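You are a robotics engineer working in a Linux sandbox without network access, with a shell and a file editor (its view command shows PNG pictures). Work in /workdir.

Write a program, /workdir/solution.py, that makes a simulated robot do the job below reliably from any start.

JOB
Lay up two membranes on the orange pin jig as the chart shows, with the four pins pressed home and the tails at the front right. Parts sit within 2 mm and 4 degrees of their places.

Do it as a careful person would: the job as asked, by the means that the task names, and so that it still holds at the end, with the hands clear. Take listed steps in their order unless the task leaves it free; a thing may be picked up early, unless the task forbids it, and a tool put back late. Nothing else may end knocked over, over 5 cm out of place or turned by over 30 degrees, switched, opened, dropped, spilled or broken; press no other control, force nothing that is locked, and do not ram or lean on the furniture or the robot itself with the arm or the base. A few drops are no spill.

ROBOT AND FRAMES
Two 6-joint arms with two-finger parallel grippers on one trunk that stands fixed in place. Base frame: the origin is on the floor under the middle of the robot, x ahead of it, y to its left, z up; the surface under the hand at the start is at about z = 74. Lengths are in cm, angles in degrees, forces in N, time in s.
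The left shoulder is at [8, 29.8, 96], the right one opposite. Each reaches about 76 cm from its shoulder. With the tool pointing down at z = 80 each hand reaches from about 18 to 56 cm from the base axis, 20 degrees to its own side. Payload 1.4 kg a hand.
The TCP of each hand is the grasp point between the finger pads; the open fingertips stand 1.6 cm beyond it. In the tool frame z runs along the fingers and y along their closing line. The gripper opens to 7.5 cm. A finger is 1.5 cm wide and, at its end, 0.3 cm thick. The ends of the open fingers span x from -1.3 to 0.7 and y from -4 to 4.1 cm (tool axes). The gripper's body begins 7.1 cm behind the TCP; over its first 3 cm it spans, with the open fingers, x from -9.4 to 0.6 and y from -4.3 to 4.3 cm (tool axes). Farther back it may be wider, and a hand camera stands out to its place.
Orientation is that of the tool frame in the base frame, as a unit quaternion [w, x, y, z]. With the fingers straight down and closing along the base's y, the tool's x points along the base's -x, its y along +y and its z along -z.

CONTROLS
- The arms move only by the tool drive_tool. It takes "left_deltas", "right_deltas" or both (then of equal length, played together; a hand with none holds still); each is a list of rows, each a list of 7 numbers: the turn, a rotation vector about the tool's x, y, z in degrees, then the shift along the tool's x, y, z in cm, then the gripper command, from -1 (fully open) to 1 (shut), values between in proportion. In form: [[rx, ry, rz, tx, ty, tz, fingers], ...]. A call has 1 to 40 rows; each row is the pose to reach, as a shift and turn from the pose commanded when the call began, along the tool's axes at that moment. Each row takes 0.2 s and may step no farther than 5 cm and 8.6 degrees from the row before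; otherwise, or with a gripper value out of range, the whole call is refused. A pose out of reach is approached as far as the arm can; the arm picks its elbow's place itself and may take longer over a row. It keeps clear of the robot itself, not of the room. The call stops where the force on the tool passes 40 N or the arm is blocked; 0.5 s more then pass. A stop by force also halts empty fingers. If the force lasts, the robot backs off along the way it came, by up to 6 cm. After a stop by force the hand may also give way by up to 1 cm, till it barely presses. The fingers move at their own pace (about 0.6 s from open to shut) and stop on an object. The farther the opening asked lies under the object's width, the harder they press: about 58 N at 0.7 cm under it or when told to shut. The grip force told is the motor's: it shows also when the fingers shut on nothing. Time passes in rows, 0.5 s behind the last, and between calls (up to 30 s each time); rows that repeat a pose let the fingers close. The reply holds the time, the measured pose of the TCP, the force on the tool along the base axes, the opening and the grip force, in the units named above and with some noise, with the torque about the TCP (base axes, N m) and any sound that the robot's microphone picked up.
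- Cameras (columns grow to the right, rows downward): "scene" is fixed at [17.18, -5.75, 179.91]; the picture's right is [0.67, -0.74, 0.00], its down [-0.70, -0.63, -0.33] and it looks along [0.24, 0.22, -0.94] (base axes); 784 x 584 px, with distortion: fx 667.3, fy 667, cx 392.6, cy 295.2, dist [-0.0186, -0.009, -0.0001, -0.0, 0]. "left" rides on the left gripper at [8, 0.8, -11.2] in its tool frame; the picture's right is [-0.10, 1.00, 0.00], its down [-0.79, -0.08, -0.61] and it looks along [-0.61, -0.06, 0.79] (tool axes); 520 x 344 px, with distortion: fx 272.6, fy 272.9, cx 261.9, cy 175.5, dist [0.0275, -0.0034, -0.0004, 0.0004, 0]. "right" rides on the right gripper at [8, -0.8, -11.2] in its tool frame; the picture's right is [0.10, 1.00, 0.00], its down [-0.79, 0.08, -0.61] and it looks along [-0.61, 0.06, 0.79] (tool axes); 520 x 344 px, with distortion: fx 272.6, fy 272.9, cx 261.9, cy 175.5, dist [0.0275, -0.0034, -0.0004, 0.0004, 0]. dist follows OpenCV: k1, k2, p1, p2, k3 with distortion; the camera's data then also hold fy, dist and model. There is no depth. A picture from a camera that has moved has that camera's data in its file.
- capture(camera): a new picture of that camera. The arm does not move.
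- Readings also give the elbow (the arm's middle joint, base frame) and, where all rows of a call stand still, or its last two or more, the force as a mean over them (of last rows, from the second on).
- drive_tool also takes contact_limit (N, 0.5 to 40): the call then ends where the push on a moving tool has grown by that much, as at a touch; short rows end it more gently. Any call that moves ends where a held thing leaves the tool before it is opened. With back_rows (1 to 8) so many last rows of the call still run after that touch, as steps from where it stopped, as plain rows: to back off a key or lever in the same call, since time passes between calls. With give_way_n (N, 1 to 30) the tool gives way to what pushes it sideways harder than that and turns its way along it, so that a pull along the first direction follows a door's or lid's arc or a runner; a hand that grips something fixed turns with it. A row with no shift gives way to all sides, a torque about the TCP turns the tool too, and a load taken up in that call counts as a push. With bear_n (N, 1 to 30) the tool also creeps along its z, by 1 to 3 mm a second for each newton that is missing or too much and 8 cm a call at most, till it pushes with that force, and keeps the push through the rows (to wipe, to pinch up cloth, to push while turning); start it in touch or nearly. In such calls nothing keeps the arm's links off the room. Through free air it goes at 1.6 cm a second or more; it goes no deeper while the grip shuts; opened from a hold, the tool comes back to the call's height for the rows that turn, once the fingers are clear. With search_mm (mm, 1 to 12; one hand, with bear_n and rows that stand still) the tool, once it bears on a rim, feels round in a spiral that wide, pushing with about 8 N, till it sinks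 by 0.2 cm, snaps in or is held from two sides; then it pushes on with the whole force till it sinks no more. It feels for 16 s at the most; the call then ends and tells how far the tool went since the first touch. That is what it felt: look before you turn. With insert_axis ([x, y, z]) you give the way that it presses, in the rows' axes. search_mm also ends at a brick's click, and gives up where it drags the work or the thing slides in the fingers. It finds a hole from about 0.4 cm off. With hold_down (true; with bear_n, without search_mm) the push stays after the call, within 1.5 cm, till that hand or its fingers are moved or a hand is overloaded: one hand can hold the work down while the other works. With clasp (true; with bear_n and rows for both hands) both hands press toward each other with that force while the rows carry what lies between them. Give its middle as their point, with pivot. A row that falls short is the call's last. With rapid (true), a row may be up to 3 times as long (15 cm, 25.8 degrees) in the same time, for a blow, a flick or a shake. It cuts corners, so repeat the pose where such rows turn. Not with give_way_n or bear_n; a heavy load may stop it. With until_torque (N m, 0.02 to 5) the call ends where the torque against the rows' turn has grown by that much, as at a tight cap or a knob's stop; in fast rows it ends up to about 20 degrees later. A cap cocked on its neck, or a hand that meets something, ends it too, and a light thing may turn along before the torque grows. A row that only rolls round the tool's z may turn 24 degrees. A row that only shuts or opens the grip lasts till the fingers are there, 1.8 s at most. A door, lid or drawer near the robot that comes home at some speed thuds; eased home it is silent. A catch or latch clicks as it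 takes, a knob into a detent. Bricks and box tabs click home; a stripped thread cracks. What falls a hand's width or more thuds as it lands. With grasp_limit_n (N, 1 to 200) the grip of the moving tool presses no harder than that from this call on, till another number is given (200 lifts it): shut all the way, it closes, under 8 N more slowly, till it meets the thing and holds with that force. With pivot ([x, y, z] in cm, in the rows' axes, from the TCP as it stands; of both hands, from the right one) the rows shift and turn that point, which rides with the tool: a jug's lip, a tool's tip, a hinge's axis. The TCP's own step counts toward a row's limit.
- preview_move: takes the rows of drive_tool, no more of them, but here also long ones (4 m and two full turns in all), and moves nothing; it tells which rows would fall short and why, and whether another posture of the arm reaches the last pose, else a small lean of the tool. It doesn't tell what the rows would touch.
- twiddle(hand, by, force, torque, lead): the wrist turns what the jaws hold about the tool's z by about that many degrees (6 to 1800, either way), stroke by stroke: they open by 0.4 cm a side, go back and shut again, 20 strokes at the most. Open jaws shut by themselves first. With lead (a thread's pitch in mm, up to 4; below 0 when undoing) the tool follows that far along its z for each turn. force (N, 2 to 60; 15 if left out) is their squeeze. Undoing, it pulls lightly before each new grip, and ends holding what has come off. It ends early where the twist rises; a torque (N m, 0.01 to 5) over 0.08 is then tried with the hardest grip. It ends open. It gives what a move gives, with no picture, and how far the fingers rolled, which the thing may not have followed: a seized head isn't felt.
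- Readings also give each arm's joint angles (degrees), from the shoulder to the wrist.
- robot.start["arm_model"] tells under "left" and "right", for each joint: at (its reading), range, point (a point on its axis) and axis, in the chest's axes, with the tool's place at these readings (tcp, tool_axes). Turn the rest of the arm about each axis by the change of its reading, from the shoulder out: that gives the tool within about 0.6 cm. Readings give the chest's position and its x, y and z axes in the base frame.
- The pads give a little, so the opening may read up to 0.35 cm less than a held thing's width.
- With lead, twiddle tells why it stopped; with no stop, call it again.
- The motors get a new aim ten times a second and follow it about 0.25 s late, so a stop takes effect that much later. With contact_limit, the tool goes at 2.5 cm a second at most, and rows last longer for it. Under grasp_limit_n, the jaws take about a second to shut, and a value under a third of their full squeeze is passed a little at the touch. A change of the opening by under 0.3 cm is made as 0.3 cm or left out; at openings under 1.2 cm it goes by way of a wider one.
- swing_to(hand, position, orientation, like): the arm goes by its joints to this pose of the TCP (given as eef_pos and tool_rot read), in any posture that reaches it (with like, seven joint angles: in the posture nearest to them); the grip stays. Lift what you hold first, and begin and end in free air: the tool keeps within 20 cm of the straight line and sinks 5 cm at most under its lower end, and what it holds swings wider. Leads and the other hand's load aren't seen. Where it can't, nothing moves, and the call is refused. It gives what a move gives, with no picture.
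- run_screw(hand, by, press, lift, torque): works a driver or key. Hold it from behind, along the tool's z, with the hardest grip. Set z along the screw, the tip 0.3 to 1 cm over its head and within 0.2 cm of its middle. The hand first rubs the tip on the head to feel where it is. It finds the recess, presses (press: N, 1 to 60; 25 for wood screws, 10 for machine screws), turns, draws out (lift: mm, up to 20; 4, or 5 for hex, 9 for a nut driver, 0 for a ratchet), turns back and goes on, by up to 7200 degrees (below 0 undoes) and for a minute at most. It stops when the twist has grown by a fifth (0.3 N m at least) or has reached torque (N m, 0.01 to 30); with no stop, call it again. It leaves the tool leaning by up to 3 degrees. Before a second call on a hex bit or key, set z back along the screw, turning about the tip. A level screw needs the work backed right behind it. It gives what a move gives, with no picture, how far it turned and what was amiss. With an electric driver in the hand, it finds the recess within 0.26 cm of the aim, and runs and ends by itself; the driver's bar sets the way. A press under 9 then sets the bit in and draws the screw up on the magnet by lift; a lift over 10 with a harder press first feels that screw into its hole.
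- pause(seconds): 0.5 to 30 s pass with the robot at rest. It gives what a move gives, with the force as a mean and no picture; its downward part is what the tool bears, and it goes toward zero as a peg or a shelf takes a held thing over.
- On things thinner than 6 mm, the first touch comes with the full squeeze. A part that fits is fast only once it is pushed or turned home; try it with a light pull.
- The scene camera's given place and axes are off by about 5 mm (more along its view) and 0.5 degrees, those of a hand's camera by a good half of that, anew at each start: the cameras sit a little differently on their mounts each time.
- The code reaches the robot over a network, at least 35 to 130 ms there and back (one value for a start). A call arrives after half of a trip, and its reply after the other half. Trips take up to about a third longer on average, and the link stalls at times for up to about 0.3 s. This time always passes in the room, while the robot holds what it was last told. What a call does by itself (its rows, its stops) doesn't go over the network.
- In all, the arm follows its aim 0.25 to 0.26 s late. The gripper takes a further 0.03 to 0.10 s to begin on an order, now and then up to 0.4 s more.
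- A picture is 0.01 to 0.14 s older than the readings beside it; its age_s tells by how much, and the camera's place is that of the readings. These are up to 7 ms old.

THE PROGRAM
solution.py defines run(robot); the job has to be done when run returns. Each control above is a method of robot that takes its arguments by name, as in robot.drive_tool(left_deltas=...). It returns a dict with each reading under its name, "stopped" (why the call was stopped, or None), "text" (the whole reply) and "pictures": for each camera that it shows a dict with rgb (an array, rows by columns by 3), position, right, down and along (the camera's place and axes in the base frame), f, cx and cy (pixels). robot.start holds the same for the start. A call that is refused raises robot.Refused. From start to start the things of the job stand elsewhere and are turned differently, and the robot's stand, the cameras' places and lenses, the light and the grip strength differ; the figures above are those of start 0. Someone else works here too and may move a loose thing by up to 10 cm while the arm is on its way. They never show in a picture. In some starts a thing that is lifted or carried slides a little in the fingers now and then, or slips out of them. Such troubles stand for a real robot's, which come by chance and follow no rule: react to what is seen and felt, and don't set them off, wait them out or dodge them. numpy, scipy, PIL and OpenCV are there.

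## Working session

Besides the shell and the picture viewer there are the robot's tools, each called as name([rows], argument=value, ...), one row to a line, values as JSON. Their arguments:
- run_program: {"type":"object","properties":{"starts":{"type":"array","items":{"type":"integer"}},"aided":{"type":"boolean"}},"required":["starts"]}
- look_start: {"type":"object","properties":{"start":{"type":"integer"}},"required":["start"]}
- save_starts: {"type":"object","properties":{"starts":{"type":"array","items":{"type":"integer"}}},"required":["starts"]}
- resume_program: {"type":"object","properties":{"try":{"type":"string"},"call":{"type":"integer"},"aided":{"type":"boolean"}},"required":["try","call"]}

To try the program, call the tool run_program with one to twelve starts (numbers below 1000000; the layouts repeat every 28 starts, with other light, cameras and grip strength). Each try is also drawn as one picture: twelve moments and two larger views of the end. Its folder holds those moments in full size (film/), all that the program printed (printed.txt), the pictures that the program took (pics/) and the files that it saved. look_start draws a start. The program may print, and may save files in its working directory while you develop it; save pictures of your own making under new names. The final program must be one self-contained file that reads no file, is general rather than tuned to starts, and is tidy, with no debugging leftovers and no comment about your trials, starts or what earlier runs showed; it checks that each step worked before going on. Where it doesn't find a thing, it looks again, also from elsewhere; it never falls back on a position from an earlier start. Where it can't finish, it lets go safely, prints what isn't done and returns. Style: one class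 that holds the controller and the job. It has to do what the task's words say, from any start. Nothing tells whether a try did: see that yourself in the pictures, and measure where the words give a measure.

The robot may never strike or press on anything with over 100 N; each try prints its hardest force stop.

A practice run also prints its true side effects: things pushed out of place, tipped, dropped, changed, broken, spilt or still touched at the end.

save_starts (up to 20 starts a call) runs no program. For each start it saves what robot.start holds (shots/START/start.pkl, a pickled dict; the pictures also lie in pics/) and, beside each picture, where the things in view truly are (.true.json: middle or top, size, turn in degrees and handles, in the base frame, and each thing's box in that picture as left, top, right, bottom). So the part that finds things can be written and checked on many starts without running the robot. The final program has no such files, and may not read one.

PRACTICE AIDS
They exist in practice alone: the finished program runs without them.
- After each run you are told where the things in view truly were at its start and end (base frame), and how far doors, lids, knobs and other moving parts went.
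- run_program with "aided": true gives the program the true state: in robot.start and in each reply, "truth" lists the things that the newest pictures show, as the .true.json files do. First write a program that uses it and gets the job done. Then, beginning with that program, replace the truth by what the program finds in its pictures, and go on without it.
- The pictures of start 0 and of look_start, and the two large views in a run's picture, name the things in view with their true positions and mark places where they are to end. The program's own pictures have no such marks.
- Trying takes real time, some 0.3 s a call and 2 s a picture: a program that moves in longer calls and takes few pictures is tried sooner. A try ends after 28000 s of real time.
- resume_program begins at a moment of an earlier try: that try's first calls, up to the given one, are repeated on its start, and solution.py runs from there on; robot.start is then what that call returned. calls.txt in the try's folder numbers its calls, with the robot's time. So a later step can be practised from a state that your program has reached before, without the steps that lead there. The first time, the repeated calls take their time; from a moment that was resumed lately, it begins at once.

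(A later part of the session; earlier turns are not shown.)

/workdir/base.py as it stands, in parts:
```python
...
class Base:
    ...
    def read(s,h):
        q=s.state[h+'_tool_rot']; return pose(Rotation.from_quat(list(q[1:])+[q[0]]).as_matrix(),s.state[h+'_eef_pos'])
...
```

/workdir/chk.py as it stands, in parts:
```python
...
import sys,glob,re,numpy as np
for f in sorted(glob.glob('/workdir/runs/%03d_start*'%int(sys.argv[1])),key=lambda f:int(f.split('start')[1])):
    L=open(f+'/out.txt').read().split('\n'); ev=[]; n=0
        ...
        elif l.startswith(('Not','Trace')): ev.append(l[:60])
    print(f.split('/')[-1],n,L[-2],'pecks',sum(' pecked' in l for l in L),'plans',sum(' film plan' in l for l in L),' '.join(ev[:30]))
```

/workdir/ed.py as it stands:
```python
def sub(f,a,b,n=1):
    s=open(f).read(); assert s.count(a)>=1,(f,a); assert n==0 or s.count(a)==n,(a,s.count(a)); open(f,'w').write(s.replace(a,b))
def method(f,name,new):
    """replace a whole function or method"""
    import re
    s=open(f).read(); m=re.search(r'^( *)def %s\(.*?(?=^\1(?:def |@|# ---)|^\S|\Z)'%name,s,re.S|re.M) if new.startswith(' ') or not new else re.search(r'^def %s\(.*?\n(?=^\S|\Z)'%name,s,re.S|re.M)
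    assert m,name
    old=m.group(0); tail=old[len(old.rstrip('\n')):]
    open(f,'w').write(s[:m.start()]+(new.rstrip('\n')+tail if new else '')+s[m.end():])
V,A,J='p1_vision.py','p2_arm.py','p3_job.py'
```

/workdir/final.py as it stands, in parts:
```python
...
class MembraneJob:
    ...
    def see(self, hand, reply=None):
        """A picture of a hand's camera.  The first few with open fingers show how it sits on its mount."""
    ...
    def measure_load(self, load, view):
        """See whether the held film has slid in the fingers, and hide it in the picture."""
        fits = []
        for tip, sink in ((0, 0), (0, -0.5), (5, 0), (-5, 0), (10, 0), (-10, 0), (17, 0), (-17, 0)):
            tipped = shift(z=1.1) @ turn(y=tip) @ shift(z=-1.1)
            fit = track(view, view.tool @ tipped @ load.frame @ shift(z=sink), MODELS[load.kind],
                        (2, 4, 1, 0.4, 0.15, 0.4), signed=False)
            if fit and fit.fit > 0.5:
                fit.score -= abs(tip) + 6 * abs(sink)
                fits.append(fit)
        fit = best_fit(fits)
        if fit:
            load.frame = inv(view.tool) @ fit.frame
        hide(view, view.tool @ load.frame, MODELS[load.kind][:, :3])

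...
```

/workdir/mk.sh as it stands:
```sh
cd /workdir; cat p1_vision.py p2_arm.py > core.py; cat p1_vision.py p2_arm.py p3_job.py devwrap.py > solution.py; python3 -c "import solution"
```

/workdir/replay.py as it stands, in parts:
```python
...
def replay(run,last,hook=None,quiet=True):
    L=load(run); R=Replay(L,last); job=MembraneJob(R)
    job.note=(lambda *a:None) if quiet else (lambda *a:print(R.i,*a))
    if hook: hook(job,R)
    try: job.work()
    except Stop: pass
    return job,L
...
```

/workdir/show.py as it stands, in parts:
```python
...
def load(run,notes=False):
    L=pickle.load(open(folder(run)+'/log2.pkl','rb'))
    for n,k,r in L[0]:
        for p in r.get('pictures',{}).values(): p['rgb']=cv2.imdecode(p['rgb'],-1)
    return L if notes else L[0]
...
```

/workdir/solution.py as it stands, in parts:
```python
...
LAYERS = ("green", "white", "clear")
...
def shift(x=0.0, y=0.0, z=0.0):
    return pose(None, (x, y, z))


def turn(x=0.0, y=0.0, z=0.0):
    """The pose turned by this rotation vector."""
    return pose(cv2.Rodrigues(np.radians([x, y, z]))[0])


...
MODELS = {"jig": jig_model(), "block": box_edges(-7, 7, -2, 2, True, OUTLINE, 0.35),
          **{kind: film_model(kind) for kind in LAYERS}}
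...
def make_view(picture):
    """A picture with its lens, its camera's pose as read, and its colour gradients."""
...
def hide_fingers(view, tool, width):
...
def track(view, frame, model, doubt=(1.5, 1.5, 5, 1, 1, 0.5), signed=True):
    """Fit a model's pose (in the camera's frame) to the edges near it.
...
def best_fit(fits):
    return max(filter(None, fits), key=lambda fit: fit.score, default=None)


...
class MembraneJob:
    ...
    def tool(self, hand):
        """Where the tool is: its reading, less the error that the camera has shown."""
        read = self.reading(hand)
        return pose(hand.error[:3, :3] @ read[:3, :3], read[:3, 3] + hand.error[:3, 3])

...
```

```bash
cd /workdir && awk '$1>=215 && $1<=300' runs/073_start191/out.txt | grep -v "measure left jig\|measure right jig" | cut -c1-200 | head -70; echo; awk '$1>=170 && $1<=320' runs/073_start190/out.txt | grep -v "measure left jig\|measure right jig" | cut -c1-200 | head -90
```

```text
215 load green fit 0.63 [0.55 0.68 0.44 0.  ] [ 0.15 -0.01  0.16] [-0.96 -5.66 -0.06]
215 holes [0.11 0.01 0.53 0.05 0.04 1.91]
217 load green fit 0.72 [0.57 0.77 0.69 0.  ] [-0.1   0.02  0.05] [-0.13 -0.63  0.03]
217 holes [ 0.    0.02  2.31 -0.08  0.08  3.91]
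219 load green fit 0.66 [0.63 0.7  0.44 0.  ] [0.09 0.01 0.05] [-2.11 -2.11 -0.07]
219 holes [ 0.16 -0.08  1.13  0.15 -0.07  1.84]
221 load green fit 0.69 [0.56 0.77 0.44 0.  ] [-0.09  0.02  0.37] [-0.58 -5.7  -0.01]
221 holes [ 0.13  0.02  0.61  0.07 -0.01  1.99]
223 load green fit 0.69 [0.62 0.68 0.88 0.  ] [-0.04 -0.01  0.01] [3.54 1.38 0.26]
223 holes [ 0.05 -0.04  2.74  0.01  0.02  3.81]
225 load green fit 0.73 [0.64 0.81 0.44 0.  ] [-0.02 -0.01  0.03] [ 1.47 -1.26 -0.19]
225 holes [-0.07  0.19  1.39 -0.07  0.27  1.87]
227 load green fit 0.68 [0.54 0.8  0.19 0.  ] [-0.01  0.03  0.25] [ 1.4  -4.43  0.51]
227 holes [ 0.    0.08  0.88 -0.04  0.29  2.  ]
229 load green fit 0.62 [0.65 0.7  0.12 0.  ] [ 0.03 -0.02  0.06] [ 0.58 -0.07 -0.25]
229 holes [-0.09 -0.14  2.89 -0.13 -0.    4.03]
231 load green fit 0.70 [0.65 0.79 0.25 0.  ] [-0.03  0.01 -0.04] [-0.56 -1.36  0.03]
231 holes [0.08 0.1  1.43 0.08 0.15 1.8 ]
233 load green fit 0.62 [0.68 0.67 0.31 0.  ] [-0.    0.    0.19] [ 0.96 -1.36 -0.1 ]
233 holes [0.09 0.12 1.37 0.08 0.1  1.83]
238 laid green fit 0.47 [0.36 0.31 0.52] 1.16 None []
240 laid green fit 0.48 [ 0.26 -0.33 -0.26] 1.32 None []
242 laid green fit 0.53 [ 0.12 -0.09 -0.06] 1.20 None []
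244 measure left green fit 0.81 n 193 [0.43 1.   1.   0.  ] tilt 7.6 d [0. 0. 0.] moved [2.15 0.9  1.24] 1.0 at [44.73 16.86 76.44] -91
244 film plan green left 0 (0, 0.85, 0, 0, 0, False) True 0.0
246 measure left green fit 0.55 n 99 [0.31 0.72 0.19 0.  ] tilt 7.6 d [0. 0. 0.] moved [-0.1  -2.25  0.06] 179.7 at [42.48 17.   76.47] 89
248 laid green fit 0.49 [ 0.12 -0.03  0.24] 1.30 None []
250 laid green fit 0.50 [ 0.17 -0.4  -0.04] 1.28 None []
252 laid green fit 0.55 [ 0.2  -0.27  0.06] 1.19 None []
254 measure left green fit 0.79 n 189 [0.39 1.   1.   0.  ] tilt 7.8 d [0. 0. 0.] moved [-0.34 -2.22 -0.13] -179.9 at [44.69 16.61 76.4 ] -91
254 film plan green left 0 (0, 0.85, 0, 0, 0, False) True 0.0
256 measure failed left green (np.float64(0.47058823529411764), np.int64(88))
258 measure left green fit 0.79 n 188 [0.37 1.   1.   0.  ] tilt 7.8 d [0. 0. 0.] moved [-0.24  0.09  0.05] 0.4 at [44.79 16.85 76.41] -91
260 laid green fit 0.51 [ 0.28 -0.29  0.27] 1.74 None []
262 laid green fit 0.50 [ 0.33 -0.44 -0.33] 1.27 None []
264 laid green fit 0.54 [ 0.06 -0.19  0.2 ] 1.19 None []
266 measure left green fit 0.79 n 188 [0.37 1.   1.   0.  ] tilt 7.9 d [0. 0. 0.] moved [ 0.12 -0.06 -0.02] -0.3 at [44.72 16.73 76.41] -91
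266 slide [-7.    0.13] 4.0 0.8333333333333334 2
266 stroke green left [-6.  -0.   1.9] [-7.    0.13] 0.2
269 measure left green fit 0.80 n 194 [0.42 1.   1.   0.  ] tilt 7.6 d [0. 0. 0.] moved [-0.25 -0.    0.05] 0.2 at [44.73 16.98 76.43] -91
271 measure left green fit 0.81 n 178 [0.38 1.   1.   0.  ] tilt 7.6 d [0. 0. 0.] moved [ 0.07 -0.12  0.01] -0.2 at [44.61 16.92 76.45] -91
273 measure left green fit 0.81 n 166 [0.33 1.   1.   0.  ] tilt 7.8 d [0. 0. 0.] moved [-0.01  0.06 -0.01] -0.1 at [44.67 16.92 76.44] -91
273 approached 2 0.18 0.05 [ 0.14 -0.07 -0.02] False [-0.1, -0.6, 2.1]
275   force [4.0, 1.0, 8.7]
277 measure left green fit 0.81 n 177 [0.46 1.   1.   0.  ] tilt 8.5 d [0. 0. 0.] moved [ 0.41 -3.82 -0.02] 6.6 at [40.84 16.58 76.47] -84
277 pull [-3.83 -0.34  0.03] 6.6
277 film plan green left 0 (2.5, 0.85, 0, 0, 0, False) True 0.8
280 measure left green fit 0.77 n 126 [0.34 1.   1.   0.  ] tilt 8.1 d [0. 0. 0.] moved [-0.08 -0.27  0.08] -0.2 at [40.56 16.64 76.5 ] -85
282 measure left green fit 0.82 n 151 [0.47 1.   1.   0.  ] tilt 8.4 d [0. 0. 0.] moved [-0.01 -0.06  0.02] 0.3 at [40.49 16.65 76.51] -84
284 measure left green fit 0.82 n 148 [0.57 0.93 1.   0.  ] tilt 8.3 d [0. 0. 0.] moved [0.03 0.   0.01] 0.1 at [40.49 16.63 76.52] -84
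284 approached 2 0.03 0.13 [-0.29  0.12  0.52] False [-0.2, 0.1, 2.6]
286 load green fit 0.96 [1.   0.94 1.   0.  ] [-0.   -0.    0.01] [0.07 0.04 0.01]
290 load green fit 0.98 [0.97 0.97 1.   0.  ] [ 0.  0. -0.] [ 0.26 -0.01  0.01]
290 holes [ 0.38  0.04  4.28  0.37 -0.01  4.79]
292 load green fit 0.95 [0.92 0.95 1.   0.  ] [0. 0. 0.] [0.02 0.02 0.03]
292 holes [-0.09  0.05  2.75 -0.09  0.01  2.72]
294 load green fit 0.95 [0.89 0.98 0.88 0.  ] [-0. -0.  0.] [-0.06  0.1  -0.01]
294 holes [-0.05 -0.01  1.21 -0.05  0.05  1.07]
299 laid green fit 0.94 [ 0.1  -0.09 -0.06] 1.84 None 
299 film plan white left 1 (-2.5, 0.85, 0, 10, 0, False) False 1.8

170 measure left green fit 1.00 n 169 [1. 1. 1. 0.] tilt 1.8 d [0. 0. 0.] moved [-0.25 -0.13  0.06] 0.3 at [48.24 31.74 76.28] -114
172 measure left green fit 1.00 n 173 [1. 1. 1. 0.] tilt 2.0 d [0. 0. 0.] moved [-0.14 -0.13 -0.04] -0.0 at [48.18 31.92 76.24] -114
174 measure left green fit 1.00 n 175 [1. 1. 1. 0.] tilt 1.8 d [0. 0. 0.] moved [-0.06 -0.03 -0.03] 0.1 at [48.18 31.99 76.21] -114
174 approached 2 0.00 0.10 [ 0.07  0.02 -0.17] False [-0.7, -0.8, 2.1]
176 load green fit 1.00 [1. 1. 1. 0.] [0.04 0.   0.07] [ 0.18 -0.03  0.18]
179 slipped green 4.68 [50.48 18.99 80.63]
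182 measure left white fit 0.99 n 224 [0.96 1.   1.   0.  ] tilt 0.8 d [0.   0.   0.01] moved [-0.22 -0.21 -0.16] -0.2 at [56.3  28.61 76.05] -114
182 measure left green fit 0.87 n 207 [0.62 1.   1.   0.  ] tilt 0.5 d [0. 0. 0.] moved [-7.66 -2.43  0.96] -9.4 at [48.99 24.5  76.16] -109
182 film plan green left 1 (0, -0.11, 180, -10, 0, True) True 5.3
184 measure left clear fit 0.99 n 144 [1.   0.97 1.   0.  ] tilt 1.9 d [ 0.    0.   -0.12] moved [-0.2  -0.29  0.  ] -179.5 at [40.06 35.69 76.05] -114
184 measure left green fit 0.91 n 182 [0.68 1.   1.   0.  ] tilt 1.4 d [0. 0. 0.] moved [ 0.13  0.28 -0.01] 0.3 at [49.21 24.28 76.15] -109
186 measure left clear fit 1.00 n 104 [1. 1. 1. 0.] tilt 0.2 d [0.   0.   0.02] moved [ 0.05 -0.04  0.  ] -0.0 at [40.01 35.66 76.05] -114
186 measure left green fit 0.91 n 182 [0.68 1.   1.   0.  ] tilt 1.6 d [0. 0. 0.] moved [ 0.04 -0.04 -0.01] -0.0 at [49.16 24.26 76.13] -109
188 measure left white fit 0.99 n 87 [0.97 1.   1.   0.  ] tilt 1.0 d [ 0.    0.   -0.06] moved [ 0.11 -0.08  0.  ] -0.6 at [56.37 28.34 76.05] -114
188 measure left green fit 0.91 n 182 [0.68 1.   1.   0.  ] tilt 0.6 d [0. 0. 0.] moved [ 0.06 -0.07 -0.05] -0.1 at [49.08 24.23 76.08] -109
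188 approached 2 0.04 0.03 [-0.14  0.3  -0.24] False [-0.9, -0.8, 1.5]
191 load green fit 0.99 [0.98 1.   1.   0.  ] [ 0.57  0.   -0.1 ] [-0.48  0.24  0.65]
195 load green fit 0.98 [0.91 1.   1.   0.  ] [-0.    0.   -0.01] [ 0.14 -0.22 -0.05]
195 holes [-0.46  0.23  5.02 -0.46  0.06  5.18]
197 load green fit 1.00 [1. 1. 1. 0.] [-0.  0. -0.] [-0.06 -0.06  0.01]
197 holes [-0.11  0.14  2.48 -0.11  0.22  2.69]
199 load green fit 0.99 [0.98 1.   0.94 0.  ] [0. 0. 0.] [-0.01  0.02 -0.01]
199 holes [-0.05 -0.18  2.24 -0.05 -0.16  2.22]
201 load green fit 1.00 [1. 1. 1. 0.] [-0.  0.  0.] [ 0.01  0.02 -0.02]
201 holes [0.07 0.03 2.88 0.07 0.06 2.9 ]
203 load green fit 0.99 [1.   1.   0.88 0.  ] [ 0.   -0.01  0.07] [ 0.21  2.64 -0.61]
203 holes [ 0.04  0.1   1.47  0.02 -0.04  0.7 ]
205 load green fit 0.96 [1.   1.   0.56 0.  ] [-0.    0.    0.02] [-0.1  -0.79  0.02]
205 holes [-0.01  0.01  0.1  -0.01 -0.01  0.28]
210 laid green fit 0.94 [ 0.06 -0.17 -0.08] 1.74 None 
210 film plan white left 0 (2.5, 0.85, 0, 0, 5, False) False 4.0
212 measure left white fit 1.00 n 164 [1. 1. 1. 0.] tilt 1.1 d [0. 0. 0.] moved [ 0.23 -0.21 -0.45] -0.4 at [56.09 28.22 75.6 ] -115
214 measure left white fit 1.00 n 163 [1. 1. 1. 0.] tilt 1.2 d [0. 0. 0.] moved [-0.13 -0.06 -0.04] -0.1 at [56.09 28.36 75.55] -115
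216 measure left white fit 1.00 n 170 [1. 1. 1. 0.] tilt 1.4 d [0. 0. 0.] moved [-0.07 -0.02 -0.01] 0.2 at [56.1  28.42 75.54] -115
218 measure left white fit 1.00 n 172 [1. 1. 1. 0.] tilt 1.4 d [0. 0. 0.] moved [-0.04  0.01  0.05] 0.0 at [56.13 28.45 75.58] -115
220 measure left white fit 1.00 n 172 [1. 1. 1. 0.] tilt 1.3 d [0. 0. 0.] moved [0.04 0.02 0.05] -0.2 at [56.13 28.41 75.64] -115
220 approached 4 -0.22 0.11 [-0.17 -0.39  0.09] False [7.1, -0.7, -2.6]
222 load white fit 1.00 [1. 1. 1. 0.] [-0.    0.01 -0.05] [-0.06 -0.25 -0.01]
227 load white fit 0.97 [0.97 0.97 1.   0.  ] [-0.01  0.    0.01] [-0.01  0.04  0.01]
227 holes [0.13 0.22 4.56 0.13 0.08 4.71]
229 load white fit 0.97 [1.   0.95 1.   0.  ] [-0. -0.  0.] [-0.04 -0.02 -0.02]
229 holes [0.05 0.06 2.92 0.05 0.05 2.86]
231 load white fit 0.96 [1.   0.96 0.88 0.  ] [-0.    0.    0.01] [-0.05  0.03  0.03]
231 holes [-0.06 -0.03  1.26 -0.06  0.04  1.2 ]
236 laid white fit 0.96 [ 0.08 -0.04  0.05] inf None 
236 film plan white right 1 (5, 0.85, 0, -20, 0, False) False 7.6
239 measure right white fit 1.00 n 176 [1. 1. 1. 0.] tilt 2.7 d [0. 0. 0.] moved [ 0.67 -0.27 -0.79] 0.3 at [ 37.52 -24.13  75.  ] -120
241 measure right white fit 1.00 n 150 [1. 1. 1. 0.] tilt 2.9 d [0. 0. 0.] moved [-0.13  0.13 -0.08] -0.1 at [ 37.7  -24.09  74.91] -120
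243 measure right white fit 1.00 n 134 [1. 1. 1. 0.] tilt 2.9 d [0. 0. 0.] moved [-0.11 -0.04  0.03] 0.2 at [ 37.72 -23.98  74.93] -120
245 measure right white fit 1.00 n 140 [1. 1. 1. 0.] tilt 2.8 d [0. 0. 0.] moved [-0.07 -0.06  0.05] 0.2 at [ 37.71 -23.88  74.97] -120
245 approached 3 -0.08 0.02 [-0.03 -0.05 -0.09] False [0.0, -0.8, -2.2]
247 load white fit 1.00 [1. 1. 1. 0.] [ 0.03  0.02 -0.03] [-0.02  0.25 -0.17]
251 load white fit 0.98 [0.93 1.   1.   0.  ] [ 0.01  0.   -0.35] [-0.29 -3.14 -0.02]
251 holes [-0.31  0.4   4.32 -0.33  0.27  5.09]
253 load white fit 0.98 [1.   0.96 1.   0.  ] [-0.  0.  0.] [-0.19 -0.11 -0.03]
253 holes [ 0.05 -0.08  2.66  0.05 -0.02  2.73]
255 load white fit 0.95 [1.   0.92 1.   0.  ] [-0. -0.  0.] [-0.03  0.04 -0.01]
255 holes [ 0.02 -0.11  1.47  0.02 -0.01  1.54]
260 laid white fit 0.94 [ 0.11 -0.04  0.11] inf None 
260 slide [-6.79 -1.71] 9.388759370882779 24.555330122371046 0
260 slide [-3.59 -6.01] 9.46653986349364 24.555330122371046 0
260 slide [-6.01  3.59] 11.199054893680712 24.555330122371046 0
260 ease jig [-3.04 -3.04]
260 haul [-3.04 -3.04] 0
260 stroke jig left [-10.7    9.9    0.69] [-4.96 -1.91] 4.3
269 approached 2 -0.12 0.13 [-0.01 -0.4   0.15] False [-7.1, 2.3, 0.6]
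270   force [4.4, 0.8, 0.8]
272 pull [-1.75 -0.68  0.  ] 5.7
272 haul [-1.25 -1.87] -6
272 stroke jig right [10.7   9.9   0.69] [-4.74 -2.4 ] 4.5
283 approached 3 -0.08 0.16 [-0.45 -0.17  0.24] False [-7.4, -3.9, 1.4]
284   force [8.0, 3.4, 0.6]
286 pull [-1.5  -0.34  0.  ] -5.8
286 haul [ 0.19 -2.36] 2
286 stroke jig left [-14.9  -0.    0.9] [-0.  -4.4] 1.3
295 approached 2 0.05 0.04 [ 0.15 -0.14 -0.29] False [1.3, -1.2, 1.8]
296   force [-8.3, 6.4, 4.2]
298 pull [ 0.01 -1.82  0.  ] 0.3
298 haul [0.67 0.3 ] 1
298 slide [-6.79 -1.71] 6.834681658674674 10.29270985286248 0
298 stroke clear right [8.71 2.19 1.85] [-6.79 -1.71] 2.1
302 measure failed right clear None
304 measure right clear fit 1.00 n 143 [1. 1. 1. 0.] tilt 1.4 d [0. 0. 0.] moved [-7.   -1.42  0.11] -179.7 at [ 46.04 -28.31  76.16] -121
304 film plan clear right 0 (0, 0.85, 180, 10, 0, False) False 1.0
306 measure right clear fit 0.99 n 177 [1.   0.99 1.   0.  ] tilt 0.5 d [0. 0. 0.] moved [ 0.21 -0.05  0.01] 0.1 at [ 45.9  -28.47  76.17] -120
308 measure right clear fit 1.00 n 201 [1.   0.99 1.   0.  ] tilt 0.5 d [0. 0. 0.] moved [-0.   -0.04 -0.11] -0.1 at [ 45.86 -28.44  76.06] -121
310 measure right clear fit 0.97 n 201 [1.   0.94 1.   0.  ] tilt 0.4 d [0. 0. 0.] moved [-0.23 -0.17 -0.07] 0.3 at [ 45.83 -28.15  75.99] -120
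310 approached 2 -0.05 0.19 [-0.16  0.11 -0.21] False [-0.5, -1.2, 3.2]
312 load clear fit 0.96 [1.   0.94 1.   0.  ] [0.02 0.   0.08] [-0.39  0.11 -0.13]
316 load clear fit 0.90 [1.   0.84 1.   0.  ] [-0.   -0.01  0.  ] [-0.27  0.09  0.1 ]
```

```bash
cd /workdir && awk '$1>=170 && $1<=215' runs/073_start191/out.txt | grep -v "measure left jig\|measure right jig" | cut -c1-200 | head -70; cat show.py | head -20
```

```text
171 load green fit 0.63 [0.58 0.79 0.16 0.  ] [-0.28  0.01  0.3 ] [-0.21 -3.37 -0.03]
171 holes [-0.16 -0.15  1.05 -0.19 -0.09  2.05]
173 load green fit 0.70 [0.66 0.85 0.22 0.  ] [-0.17  0.01  0.23] [-0.04 -3.55 -0.  ]
173 holes [-0.2   0.03  1.03 -0.24 -0.06  2.11]
175 load green fit 0.69 [0.64 0.87 0.09 0.  ] [ 0.16 -0.01 -0.06] [ 0.02  0.16 -0.09]
175 holes [-0.08  0.08  3.14 -0.11 -0.09  4.15]
177 load green fit 0.62 [0.55 0.79 0.09 0.  ] [-0.31 -0.02  0.15] [-0.19  0.54  0.29]
177 holes [-0.3   0.06  3.24 -0.3   0.01  3.05]
179 load green fit 0.70 [0.68 0.83 0.22 0.  ] [0.08 0.03 0.13] [ 0.43 -4.53 -0.21]
179 holes [ 0.    0.07  1.13 -0.03  0.11  2.17]
181 load green fit 0.72 [0.66 0.87 0.28 0.  ] [ 0.07 -0.01  0.1 ] [-0.14 -2.41 -0.01]
181 holes [0.12 0.14 1.29 0.1  0.08 2.12]
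183 load green fit 0.74 [0.72 0.88 0.22 0.  ] [-0.04 -0.01  0.04] [-0.03  0.21  0.1 ]
183 holes [ 0.19 -0.06  3.28  0.17 -0.1   4.05]
187 load green fit 0.72 [0.64 0.87 0.25 0.  ] [ 0.1  -0.   -0.06] [ 0.05 -0.18 -0.21]
189 load green fit 0.72 [0.66 0.86 0.31 0.  ] [ 0.1  -0.01 -0.04] [-0.24  0.15 -0.02]
189 holes [0.37 0.29 4.7  0.37 0.4  4.78]
191 load green fit 0.73 [0.63 0.87 0.38 0.  ] [-0.04  0.01  0.02] [-0.01 -0.03  0.09]
191 holes [0.11 0.02 2.88 0.11 0.01 2.97]
193 load green fit 0.77 [0.8  0.87 0.28 0.  ] [-0.06 -0.01  0.2 ] [ 0.29 -3.79 -0.03]
193 holes [0.05 0.05 1.   0.02 0.07 2.09]
195 load green fit 0.73 [0.69 0.87 0.22 0.  ] [-0.    0.    0.19] [ 0.12 -3.47 -0.01]
195 holes [-0.04  0.22  0.92 -0.08  0.13  2.07]
197 load green fit 0.69 [0.67 0.83 0.19 0.  ] [ 0.03  0.   -0.01] [ 0.02  0.02 -0.02]
197 holes [-0.13  0.04  2.91 -0.17 -0.07  3.96]
199 load green fit 0.76 [0.82 0.88 0.22 0.  ] [-0.02 -0.    0.11] [-0.11 -2.1  -0.  ]
199 holes [-0.09  0.13  1.43 -0.1   0.15  2.06]
201 load green fit 0.76 [0.72 0.83 0.41 0.  ] [-0.06  0.    0.26] [ 0.22 -4.66  0.15]
201 holes [-0.05  0.02  0.8  -0.1   0.05  2.13]
203 load green fit 0.75 [0.63 0.87 0.18 0.  ] [-0.02  0.01  0.01] [-0.25 -0.04 -0.07]
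203 holes [-0.07 -0.16  2.69 -0.12 -0.19  4.  ]
205 load green fit 0.76 [0.77 0.83 0.18 0.  ] [ 0.04 -0.01 -0.04] [ 0.14 -0.06  0.06]
205 holes [0.08 0.04 3.11 0.08 0.1  3.08]
207 load green fit 0.74 [0.71 0.8  0.38 0.  ] [ 0.1  -0.    0.22] [-0.27 -4.67 -0.07]
207 holes [0.22 0.05 0.79 0.17 0.11 2.05]
209 load green fit 0.76 [0.74 0.82 0.38 0.  ] [0.01 0.   0.2 ] [-0.25 -4.36  0.03]
209 holes [0.22 0.16 0.67 0.16 0.09 2.01]
211 load green fit 0.72 [0.74 0.8  0.12 0.  ] [-0.11  0.01  0.09] [-0.05 -0.23  0.12]
211 holes [ 0.04  0.11  2.67 -0.02  0.1   3.96]
213 load green fit 0.76 [0.77 0.81 0.38 0.  ] [-0.04 -0.01  0.16] [ 0.97 -2.33 -0.12]
213 holes [-0.23 -0.    1.51 -0.24 -0.05  2.19]
215 load green fit 0.63 [0.55 0.68 0.44 0.  ] [ 0.15 -0.01  0.16] [-0.96 -5.66 -0.06]
215 holes [0.11 0.01 0.53 0.05 0.04 1.91]
# python3 show.py RUN[_START] cols scale [crop x0,y0,x1,y1] idx...
import sys,pickle,glob,numpy as np,cv2
def folder(run):
    a=str(run).split('_'); return glob.glob(f'/workdir/runs/{int(a[0]):03d}_start{a[1] if len(a)>1 else "*"}')[0]
def load(run,notes=False):
    L=pickle.load(open(folder(run)+'/log2.pkl','rb'))
    for n,k,r in L[0]:
        for p in r.get('pictures',{}).values(): p['rgb']=cv2.imdecode(p['rgb'],-1)
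    return L if notes else L[0]
def grid(ims,cols,out='/workdir/pics/a.png'):
    h=max(i.shape[0] for i in ims); w=max(i.shape[1] for i in ims)
    M=np.zeros((h*((len(ims)+cols-1)//cols),w*cols,3),np.uint8)
    for k,i in enumerate(ims): M[h*(k//cols):h*(k//cols)+i.shape[0],w*(k%cols):w*(k%cols)+i.shape[1]]=i
    cv2.imwrite(out,M[...,::-1])
if __name__=='__main__':
    L=load(sys.argv[1]); cols=int(sys.argv[2]); sc=float(sys.argv[3]); a=sys.argv[4:]; crop=None
    if ',' in a[0]: crop=list(map(int,a.pop(0).split(',')))
    ims=[]
    for i in a:
        if ':' in i: r,i=i.split(':'); L=load(r)
```

```bash
cd /workdir && awk '$1>=120 && $1<=171' runs/073_start191/out.txt | grep -v "measure left jig\|measure right jig" | cut -c1-200 | head -70; python3 show.py 73_191 3 1 153 157 163 171 183 189
```

```text
120 measure left green fit 1.00 n 191 [1. 1. 1. 0.] tilt 2.0 d [0. 0. 0.] moved [0.03 0.05 0.1 ] -0.0 at [47.63 51.02 76.12] -107
122 measure left green fit 1.00 n 198 [1. 1. 1. 0.] tilt 2.0 d [0. 0. 0.] moved [ 0.03  0.04 -0.02] 0.0 at [47.67 50.98 76.11] -107
122 approached 4 -0.14 0.13 [-0.12 -0.23  0.05] False [8.1, 3.6, -1.5]
124 load green fit 1.00 [1. 1. 1. 0.] [ 0.04 -0.   -0.05] [ 0.11 -0.09 -0.37]
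128 load green fit 0.98 [0.93 1.   1.   0.  ] [-0.01  0.   -0.01] [0.03 0.07 0.01]
128 holes [ 0.93 -0.38  4.9   0.93 -0.5   4.98]
130 load green fit 0.99 [0.98 1.   1.   0.  ] [-0. -0. -0.] [-0.04 -0.02 -0.01]
130 holes [ 0.09 -0.13  2.55  0.09 -0.09  2.63]
132 load green fit 0.96 [0.95 1.   0.69 0.  ] [-0.  0. -0.] [-0.06  0.07  0.  ]
132 holes [ 0.01 -0.03  0.7   0.01  0.01  0.71]
137 laid green fit 0.91 [ 0.03 -0.1  -0.09] 1.87 None 
137 film plan green left 0 (-5, 0.85, 0, 28, 0, False) False 4.7
139 measure left green fit 0.95 n 230 [0.88 0.99 0.94 0.  ] tilt 2.6 d [0. 0. 0.] moved [ 0.3  -1.01  0.31] -1.0 at [53.67 -9.33 76.36] -76
141 measure left green fit 0.96 n 233 [0.92 0.98 1.   0.  ] tilt 2.6 d [0. 0. 0.] moved [ 0.06  0.17 -0.09] 0.0 at [53.84 -9.35 76.26] -76
143 measure left green fit 0.93 n 220 [0.94 0.91 1.   0.  ] tilt 2.6 d [0. 0. 0.] moved [-0.01  0.25  0.15] 0.2 at [54.09 -9.28 76.4 ] -76
145 measure left green fit 0.95 n 230 [0.93 0.94 1.   0.  ] tilt 2.7 d [0. 0. 0.] moved [-0.2   0.14 -0.1 ] 0.2 at [54.17 -9.05 76.3 ] -75
145 approached 3 0.40 0.46 [-0.27 -0.53  0.43] True [-8.9, 5.1, 0.3]
147 load green not seen
151 load green not seen
151 holes [0.1  0.73 4.61 0.1  0.82 4.89]
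153 load green fit 0.54 [0.6  0.6  0.16 0.  ] [-0.85  0.01 -0.18] [-0.21  2.89  0.11]
153 holes [-0.74 -0.04  3.05 -0.75  0.03  2.42]
155 load green fit 0.60 [0.61 0.71 0.19 0.  ] [-0.37 -0.    0.12] [ 0.89  0.83 -0.23]
155 holes [-0.58  0.01  3.06 -0.59 -0.01  2.62]
157 load green fit 0.70 [0.72 0.83 0.16 0.  ] [-0.15 -0.01  0.06] [-0.22  0.3   0.1 ]
157 holes [-0.2   0.08  2.8  -0.2   0.08  2.76]
159 load green fit 0.60 [0.59 0.67 0.31 0.  ] [ 0.51 -0.02 -0.18] [ 0.49 -0.47  0.92]
159 holes [ 0.54 -0.12  2.46  0.54  0.1   2.66]
161 load green fit 0.52 [0.39 0.66 0.25 0.  ] [-0.01  0.05 -0.  ] [-0.46 -0.24 -0.87]
161 holes [ 0.48  0.11  2.72  0.48 -0.09  2.95]
163 load green fit 0.57 [0.64 0.63 0.19 0.  ] [ 0.08  0.02 -0.04] [0.29 0.05 0.28]
163 holes [ 0.08 -0.16  2.44  0.08 -0.2   2.4 ]
165 load green fit 0.66 [0.64 0.8  0.16 0.  ] [-0.76 -0.06  0.36] [ 0.09  0.01 -0.19]
165 holes [-0.67  0.09  2.   -0.67  0.05  2.05]
167 load green fit 0.64 [0.56 0.79 0.22 0.  ] [-0.07  0.01  0.03] [-0.05  0.18 -0.15]
167 holes [-0.81  0.29  4.02 -0.81  0.24  3.97]
169 load green fit 0.71 [0.7  0.83 0.25 0.  ] [ 0.33 -0.02 -0.12] [ 0.25 -0.42 -0.03]
169 holes [ 0.08 -0.12  2.56  0.08 -0.06  2.62]
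171 load green fit 0.63 [0.58 0.79 0.16 0.  ] [-0.28  0.01  0.3 ] [-0.21 -3.37 -0.03]
171 holes [-0.16 -0.15  1.05 -0.19 -0.09  2.05]
```

View /workdir/pics/a.png

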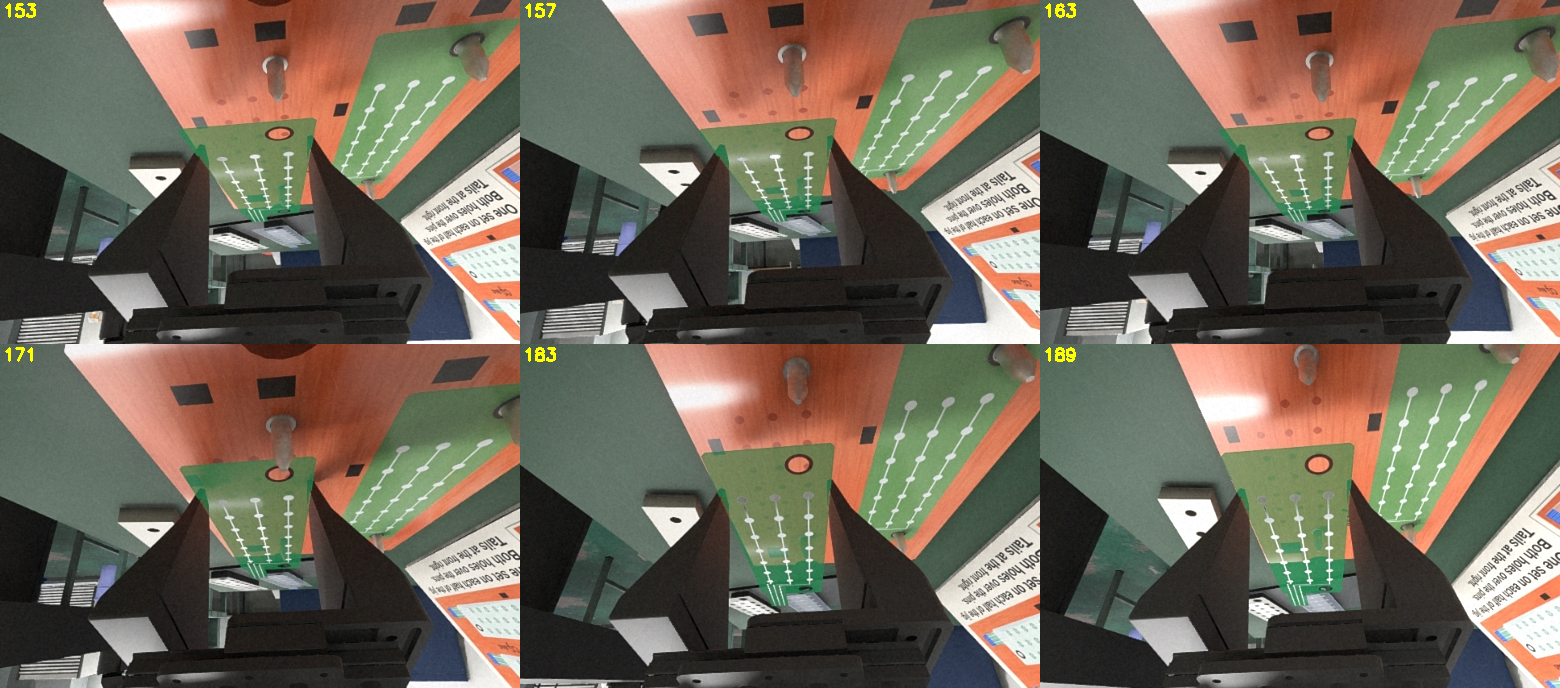

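```bash
cd /workdir && cat replay.py; python3 show.py 73_191 3 1 143 145 147
```

```text
import solution as S
from solution import *
from show import load, grid
class Stop(BaseException): pass
class Replay:
    Refused=type('Refused',(Exception,),{})
    def __init__(s,L,last): s.L=L; s.i=0; s.last=last; s.start=L[0][2]
    def __getattr__(s,name):
        def call(**k):
            s.i+=1
            if s.i>s.last: raise Stop()
            assert s.L[s.i][0]==name,(s.i,name,s.L[s.i][0])
            return s.L[s.i][2]
        return call
def replay(run,last,hook=None,quiet=True):
    L=load(run); R=Replay(L,last); job=MembraneJob(R)
    job.note=(lambda *a:None) if quiet else (lambda *a:print(R.i,*a))
    if hook: hook(job,R)
    try: job.work()
    except Stop: pass
    return job,L
def draw(view,frame,model,col=(255,0,0),im=None,sc=2):
    if im is None: im=cv2.resize(view.rgb.astype(np.uint8),None,fx=sc,fy=sc,interpolation=cv2.INTER_CUBIC)
    for p in project(view,apply(frame,model[:,:3])): cv2.circle(im,tuple(int(round(x)) for x in (p+0.5)*sc-0.5),1,col,-1)
    return im
```

View /workdir/pics/a.png

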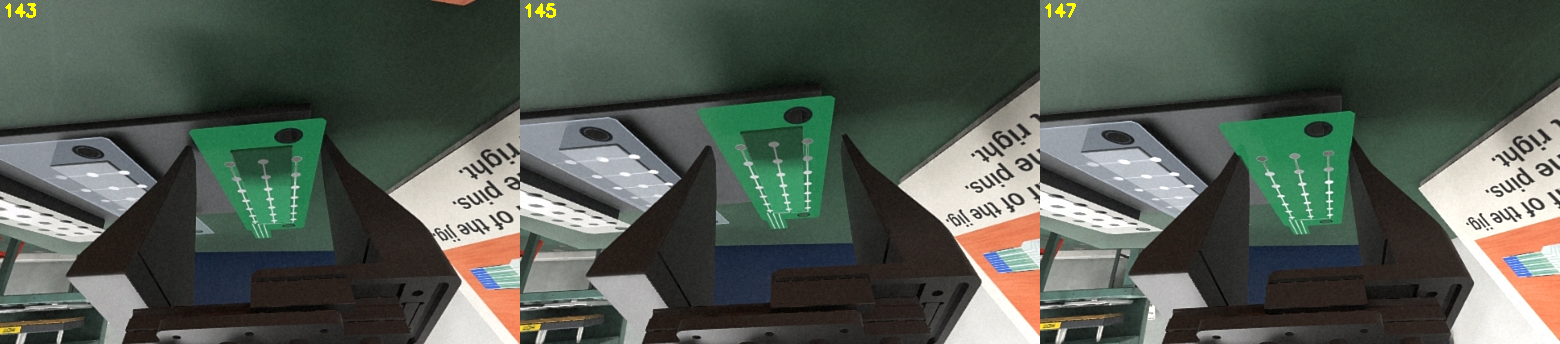

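```bash
cd /workdir && cat > t99.py <<'E'
import sys,glob,pickle,numpy as np,cv2
from multiprocessing import Pool
from solution import *
cv2.setNumThreads(1)
def guesses(view,kind,frame,slide):
    fits=[]
    for tip, sink in ((0, 0), (0, -0.5), (5, 0), (-5, 0), (10, 0), (-10, 0), (17, 0), (-17, 0)):
        tipped = shift(z=1.1) @ turn(y=tip) @ shift(z=-1.1)
        fit = track(view, view.tool @ tipped @ frame @ shift(slide,0,sink), MODELS[kind], (2, 4, 1, 0.4, 0.15, 0.4), signed=False)
        if fit and fit.fit > 0.5:
            fit.score -= abs(tip) + 6 * abs(sink); fits.append(fit)
    return best_fit(fits)
def one(f):
    L,N=pickle.load(open(f+'/log2.pkl','rb')); out=[]
    for idx,what,hands,parts,laid,mounts in N:
        if what!='load': continue
        r=L[idx][2]; name=L[idx][1]['camera']; h=('left','right').index(name)
        kind,frame=hands[h][1]
        p=dict(r['pictures'][name]); p['rgb']=cv2.imdecode(p['rgb'],-1)
        view=make_view(p); view.tool=mounts[h]
        w=next(L[j][2][name+'_width'] for j in range(idx,-1,-1) if L[j][0]!='capture')
        hide_fingers(view,view.tool,w)
        a=guesses(view,kind,frame,0)
        row=[f.split('/')[-1],idx,kind,a and (a.fit,a.score)]
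        alts=[]
        if not a or a.fit<0.92:
            for s in (1,-1,2,-2,3,-3):
                b=guesses(view,kind,frame,s)
                if b: alts.append((s,b.fit,b.score,(inv(a.frame if a else view.tool@frame)@b.frame)[0,3]))
        out.append(row+[alts])
    return out
if __name__=='__main__':
    fs=sorted(sum((glob.glob('runs/%03d_start*'%int(r)) for r in sys.argv[1:]),[]))
    with Pool(4) as P: R=sum(P.map(one,fs),[])
    pickle.dump(R,open('t99.pkl','wb'))
    for k in LAYERS: print(k,np.percentile([r[3][0] if r[3] else 0 for r in R if r[2]==k],[0,1,5,25,50]))
    for r in R:
        far=[a for a in r[4] if abs(a[3])>0.5]
        if far:
            b=max(far,key=lambda a:a[2])
            if not r[3] or b[2]>r[3][1]-25: print(r[0],r[1],r[2],r[3] and '%.2f %.0f'%r[3],'alt %d %.2f %.0f dx %.1f'%b)
    print(len(R))
E
nproc; time python3 t99.py 63 68 73
```

```text
2
green [0.   0.6  0.72 0.95 0.97]
white [0.58 0.77 0.88 0.93 0.96]
clear [0.66 0.7  0.78 0.85 0.9 ]
073_start191 147 green None alt 3 0.72 52 dx 2.2
073_start191 151 green None alt -1 0.71 55 dx -1.5
073_start191 153 green 0.54 -46 alt 1 0.82 142 dx 1.2
073_start191 155 green 0.60 -9 alt 2 0.83 170 dx 1.5
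073_start191 157 green 0.70 40 alt 2 0.86 179 dx 1.7
073_start191 159 green 0.60 -3 alt 3 0.86 175 dx 1.1
073_start191 161 green 0.52 -47 alt 2 0.86 179 dx 1.2
073_start191 163 green 0.57 -26 alt 2 0.86 170 dx 1.1
073_start191 165 green 0.66 18 alt 2 0.86 181 dx 1.9
073_start191 167 green 0.64 13 alt 2 0.84 166 dx 1.9
073_start191 169 green 0.71 50 alt 3 0.86 178 dx 1.7
073_start191 171 green 0.63 0 alt 2 0.87 177 dx 1.9
073_start191 173 green 0.70 40 alt 2 0.94 220 dx 2.0
073_start191 175 green 0.69 32 alt 2 0.92 193 dx 1.8
073_start191 177 green 0.62 -6 alt 2 0.95 232 dx 2.2
073_start191 179 green 0.70 39 alt 2 0.93 218 dx 2.1
073_start191 181 green 0.72 59 alt 2 0.96 234 dx 2.0
073_start191 183 green 0.74 64 alt 2 0.93 213 dx 2.0
073_start191 187 green 0.72 55 alt 2 0.90 174 dx 1.9
073_start191 189 green 0.72 61 alt 2 0.91 197 dx 1.8
073_start191 191 green 0.73 71 alt 2 0.96 229 dx 1.9
073_start191 193 green 0.77 81 alt 2 0.95 215 dx 1.9
073_start191 195 green 0.73 54 alt 2 0.97 207 dx 1.9
073_start191 197 green 0.69 36 alt 2 0.96 205 dx 1.9
073_start191 199 green 0.76 70 alt 2 0.99 198 dx 1.9
073_start191 201 green 0.76 74 alt 2 0.98 171 dx 1.9
073_start191 203 green 0.75 60 alt 2 0.94 157 dx 2.0
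073_start191 205 green 0.76 63 alt 2 0.95 160 dx 1.9
073_start191 207 green 0.74 62 alt 2 0.97 159 dx 1.8
073_start191 209 green 0.76 65 alt 2 0.98 145 dx 1.8
073_start191 211 green 0.72 39 alt 2 0.96 128 dx 1.9
073_start191 213 green 0.76 58 alt 2 0.97 139 dx 1.9
073_start191 215 green 0.63 17 alt 2 0.94 124 dx 1.8
073_start191 217 green 0.72 59 alt 2 0.94 124 dx 1.9
073_start191 219 green 0.66 26 alt 2 0.93 113 dx 1.8
073_start191 221 green 0.69 22 alt 2 0.92 103 dx 1.9
073_start191 223 green 0.69 49 alt 2 0.88 88 dx 1.9
073_start191 225 green 0.73 41 alt 2 0.93 105 dx 1.9
073_start191 227 green 0.68 16 alt 2 0.90 95 dx 1.9
073_start191 229 green 0.62 -10 alt 2 0.86 81 dx 1.9
073_start191 231 green 0.70 28 alt 2 0.90 98 dx 1.9
073_start191 233 green 0.62 8 alt 2 0.90 97 dx 1.9
1288
real	1m32.786s
user	3m1.108s
sys	0m1.589s
```

```bash
cd /workdir && python3 - <<'E'
from ed import *
sub(J, '''        fits = []
        for tip, sink in ((0, 0), (0, -0.5), (5, 0), (-5, 0), (10, 0), (-10, 0), (17, 0), (-17, 0)):
            tipped = shift(z=1.1) @ turn(y=tip) @ shift(z=-1.1)
            fit = track(view, view.tool @ tipped @ load.frame @ shift(z=sink), MODELS[load.kind],
                        (2, 4, 1, 0.4, 0.15, 0.4), signed=False)
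            if fit and fit.fit > 0.5:
                fit.score -= abs(tip) + 6 * abs(sink)
                fits.append(fit)
        fit = best_fit(fits)
''','''        def fit_after(slide, tip, sink):
            tipped = shift(z=1.1) @ turn(y=tip) @ shift(z=-1.1)
            fit = track(view, view.tool @ tipped @ load.frame @ shift(slide, 0, sink), MODELS[load.kind],
                        (2, 4, 1, 0.4, 0.15, 0.4), signed=False)
            if not fit or fit.fit < 0.5:
                return None
            fit.score -= 5 * abs(slide) + abs(tip) + 6 * abs(sink)
            return fit

        fit, moves = None, ((0, 0), (0, -0.5), (5, 0), (-5, 0), (10, 0), (-10, 0), (17, 0), (-17, 0))
        for slide in (0, 1, -1, 2, -2, 3, -3):
            if not fit or fit.fit < 0.85:
                fit = best_fit([fit] + [fit_after(slide, *move) for move in moves])
''')
E
sh mk.sh; python3 - <<'E'
from replay import *
import replay as RR
L=load('73_191')
job,L=replay('73_191',147,None,True)
job.note=lambda *a:print(*a)
hand=job.hands[0]
for i in (151,153,155,157,159,161):
    job.state=L[i-1][2]
    v=job.see(hand,L[i][2])
E
```

```text
load green fit 0.88 [0.82 0.94 0.78 0.  ] [ 0.06 -0.   -0.02] [ 0.14 -0.1  -0.08]
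load green fit 0.81 [0.71 0.87 0.81 0.  ] [-0.04 -0.04 -0.4 ] [ 0.11  4.51 -0.39]
load green fit 0.82 [0.79 0.8  0.97 0.  ] [-0.01 -0.    0.01] [-0.01  0.03 -0.04]
load green fit 0.84 [0.77 0.86 0.94 0.  ] [ 0.07 -0.   -0.02] [ 0.06 -0.09 -0.08]
load green fit 0.84 [0.83 0.83 0.94 0.  ] [-0.1   0.    0.04] [-0.29  0.11  0.08]
load green fit 0.85 [0.8  0.84 0.97 0.  ] [ 0.04  0.   -0.01] [ 0.16 -0.01  0.  ]
```

```bash
cd /workdir && python3 - <<'E'
s=open('chk.py').read()
s=s.replace("'plans',sum(' film plan' in l for l in L),","'plans',sum(' film plan' in l for l in L),'holes',sum(' holes ' in l for l in L),")
open('chk.py','w').write(s)
E
python3 chk.py 73 | cut -c1-80; python3 chk.py 63 | cut -c1-80;  python3 chk.py 68 | cut -c1-80
```

```text
073_start188 290 cpu 124 pecks 5 plans 6 holes 31 
073_start189 359 cpu 74 pecks 6 plans 6 holes 24 150:ease-rest 165:ease-rest 179
073_start190 351 cpu 140 pecks 5 plans 8 holes 22 179:slipped-green 260:slide 26
073_start191 393 cpu 135 pecks 4 plans 9 holes 63 238:notlaid 240:notlaid 242:no
073_start192 278 cpu 68 pecks 4 plans 6 holes 28 
073_start193 630 cpu 99 pecks 8 plans 6 holes 23 43:empty 137:examine-pin
073_start194 276 cpu 72 pecks 7 plans 6 holes 23 
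073_start195 295 cpu 73 pecks 6 plans 6 holes 27 146:ease-rest
073_start196 345 cpu 69 pecks 8 plans 6 holes 28 153:ease-rest 166:ease-jig
073_start197 356 cpu 170 pecks 7 plans 8 holes 29 172:ease-rest 183:ease-jig 232
073_start198 609 cpu 143 pecks 17 plans 6 holes 28 27:empty 128:examine-pin 193:
073_start199 265 cpu 57 pecks 4 plans 6 holes 22 137:mf
063_start176 286 cpu 48 pecks 5 plans 6 holes 29 
063_start177 272 cpu 58 pecks 5 plans 6 holes 24 145:ease-rest
063_start178 279 cpu 57 pecks 6 plans 6 holes 21 
063_start179 775 cpu 189 pecks 5 plans 19 holes 57 151:mf 155:mf 159:mf 186:mf 1
063_start180 276 cpu 63 pecks 8 plans 6 holes 21 
063_start181 279 cpu 47 pecks 6 plans 6 holes 21 
063_start182 272 cpu 62 pecks 5 plans 6 holes 23 
063_start183 295 cpu 47 pecks 4 plans 6 holes 26 186:ease-rest 199:ease-rest
063_start184 285 cpu 62 pecks 5 plans 7 holes 21 213:oor 215:oor
063_start185 280 cpu 44 pecks 4 plans 6 holes 25 
063_start186 276 cpu 99 pecks 5 plans 6 holes 26 
063_start187 323 cpu 52 pecks 7 plans 6 holes 33 160:ease-rest 220:ease-rest
068_start179 325 cpu 73 pecks 9 plans 7 holes 25 
068_start1000 273 cpu 62 pecks 8 plans 6 holes 22 
068_start1005 492 cpu 63 pecks 5 plans 6 holes 26 42:empty 104:examine-pin
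068_start1026 268 cpu 50 pecks 5 plans 6 holes 26 
068_start1029 323 cpu 66 pecks 4 plans 6 holes 24 105:ease-rest 138:ease-rest 15
068_start1048 281 cpu 46 pecks 8 plans 7 holes 24 135:slipped-green
068_start1049 271 cpu 63 pecks 5 plans 6 holes 26 
068_start1050 266 cpu 43 pecks 5 plans 6 holes 27 
068_start1052 282 cpu 54 pecks 4 plans 0 holes 0 49:mf 52:mf 54:mf 61:mf 63:mf 6
068_start1064 385 cpu 67 pecks 5 plans 6 holes 26 52:slipped-pin 57:examine-fall
068_start1065 300 cpu 71 pecks 8 plans 6 holes 30 117:ease-rest
068_start1066 700 cpu 119 pecks 32 plans 6 holes 25 91:empty 128:examine-pin 188
```

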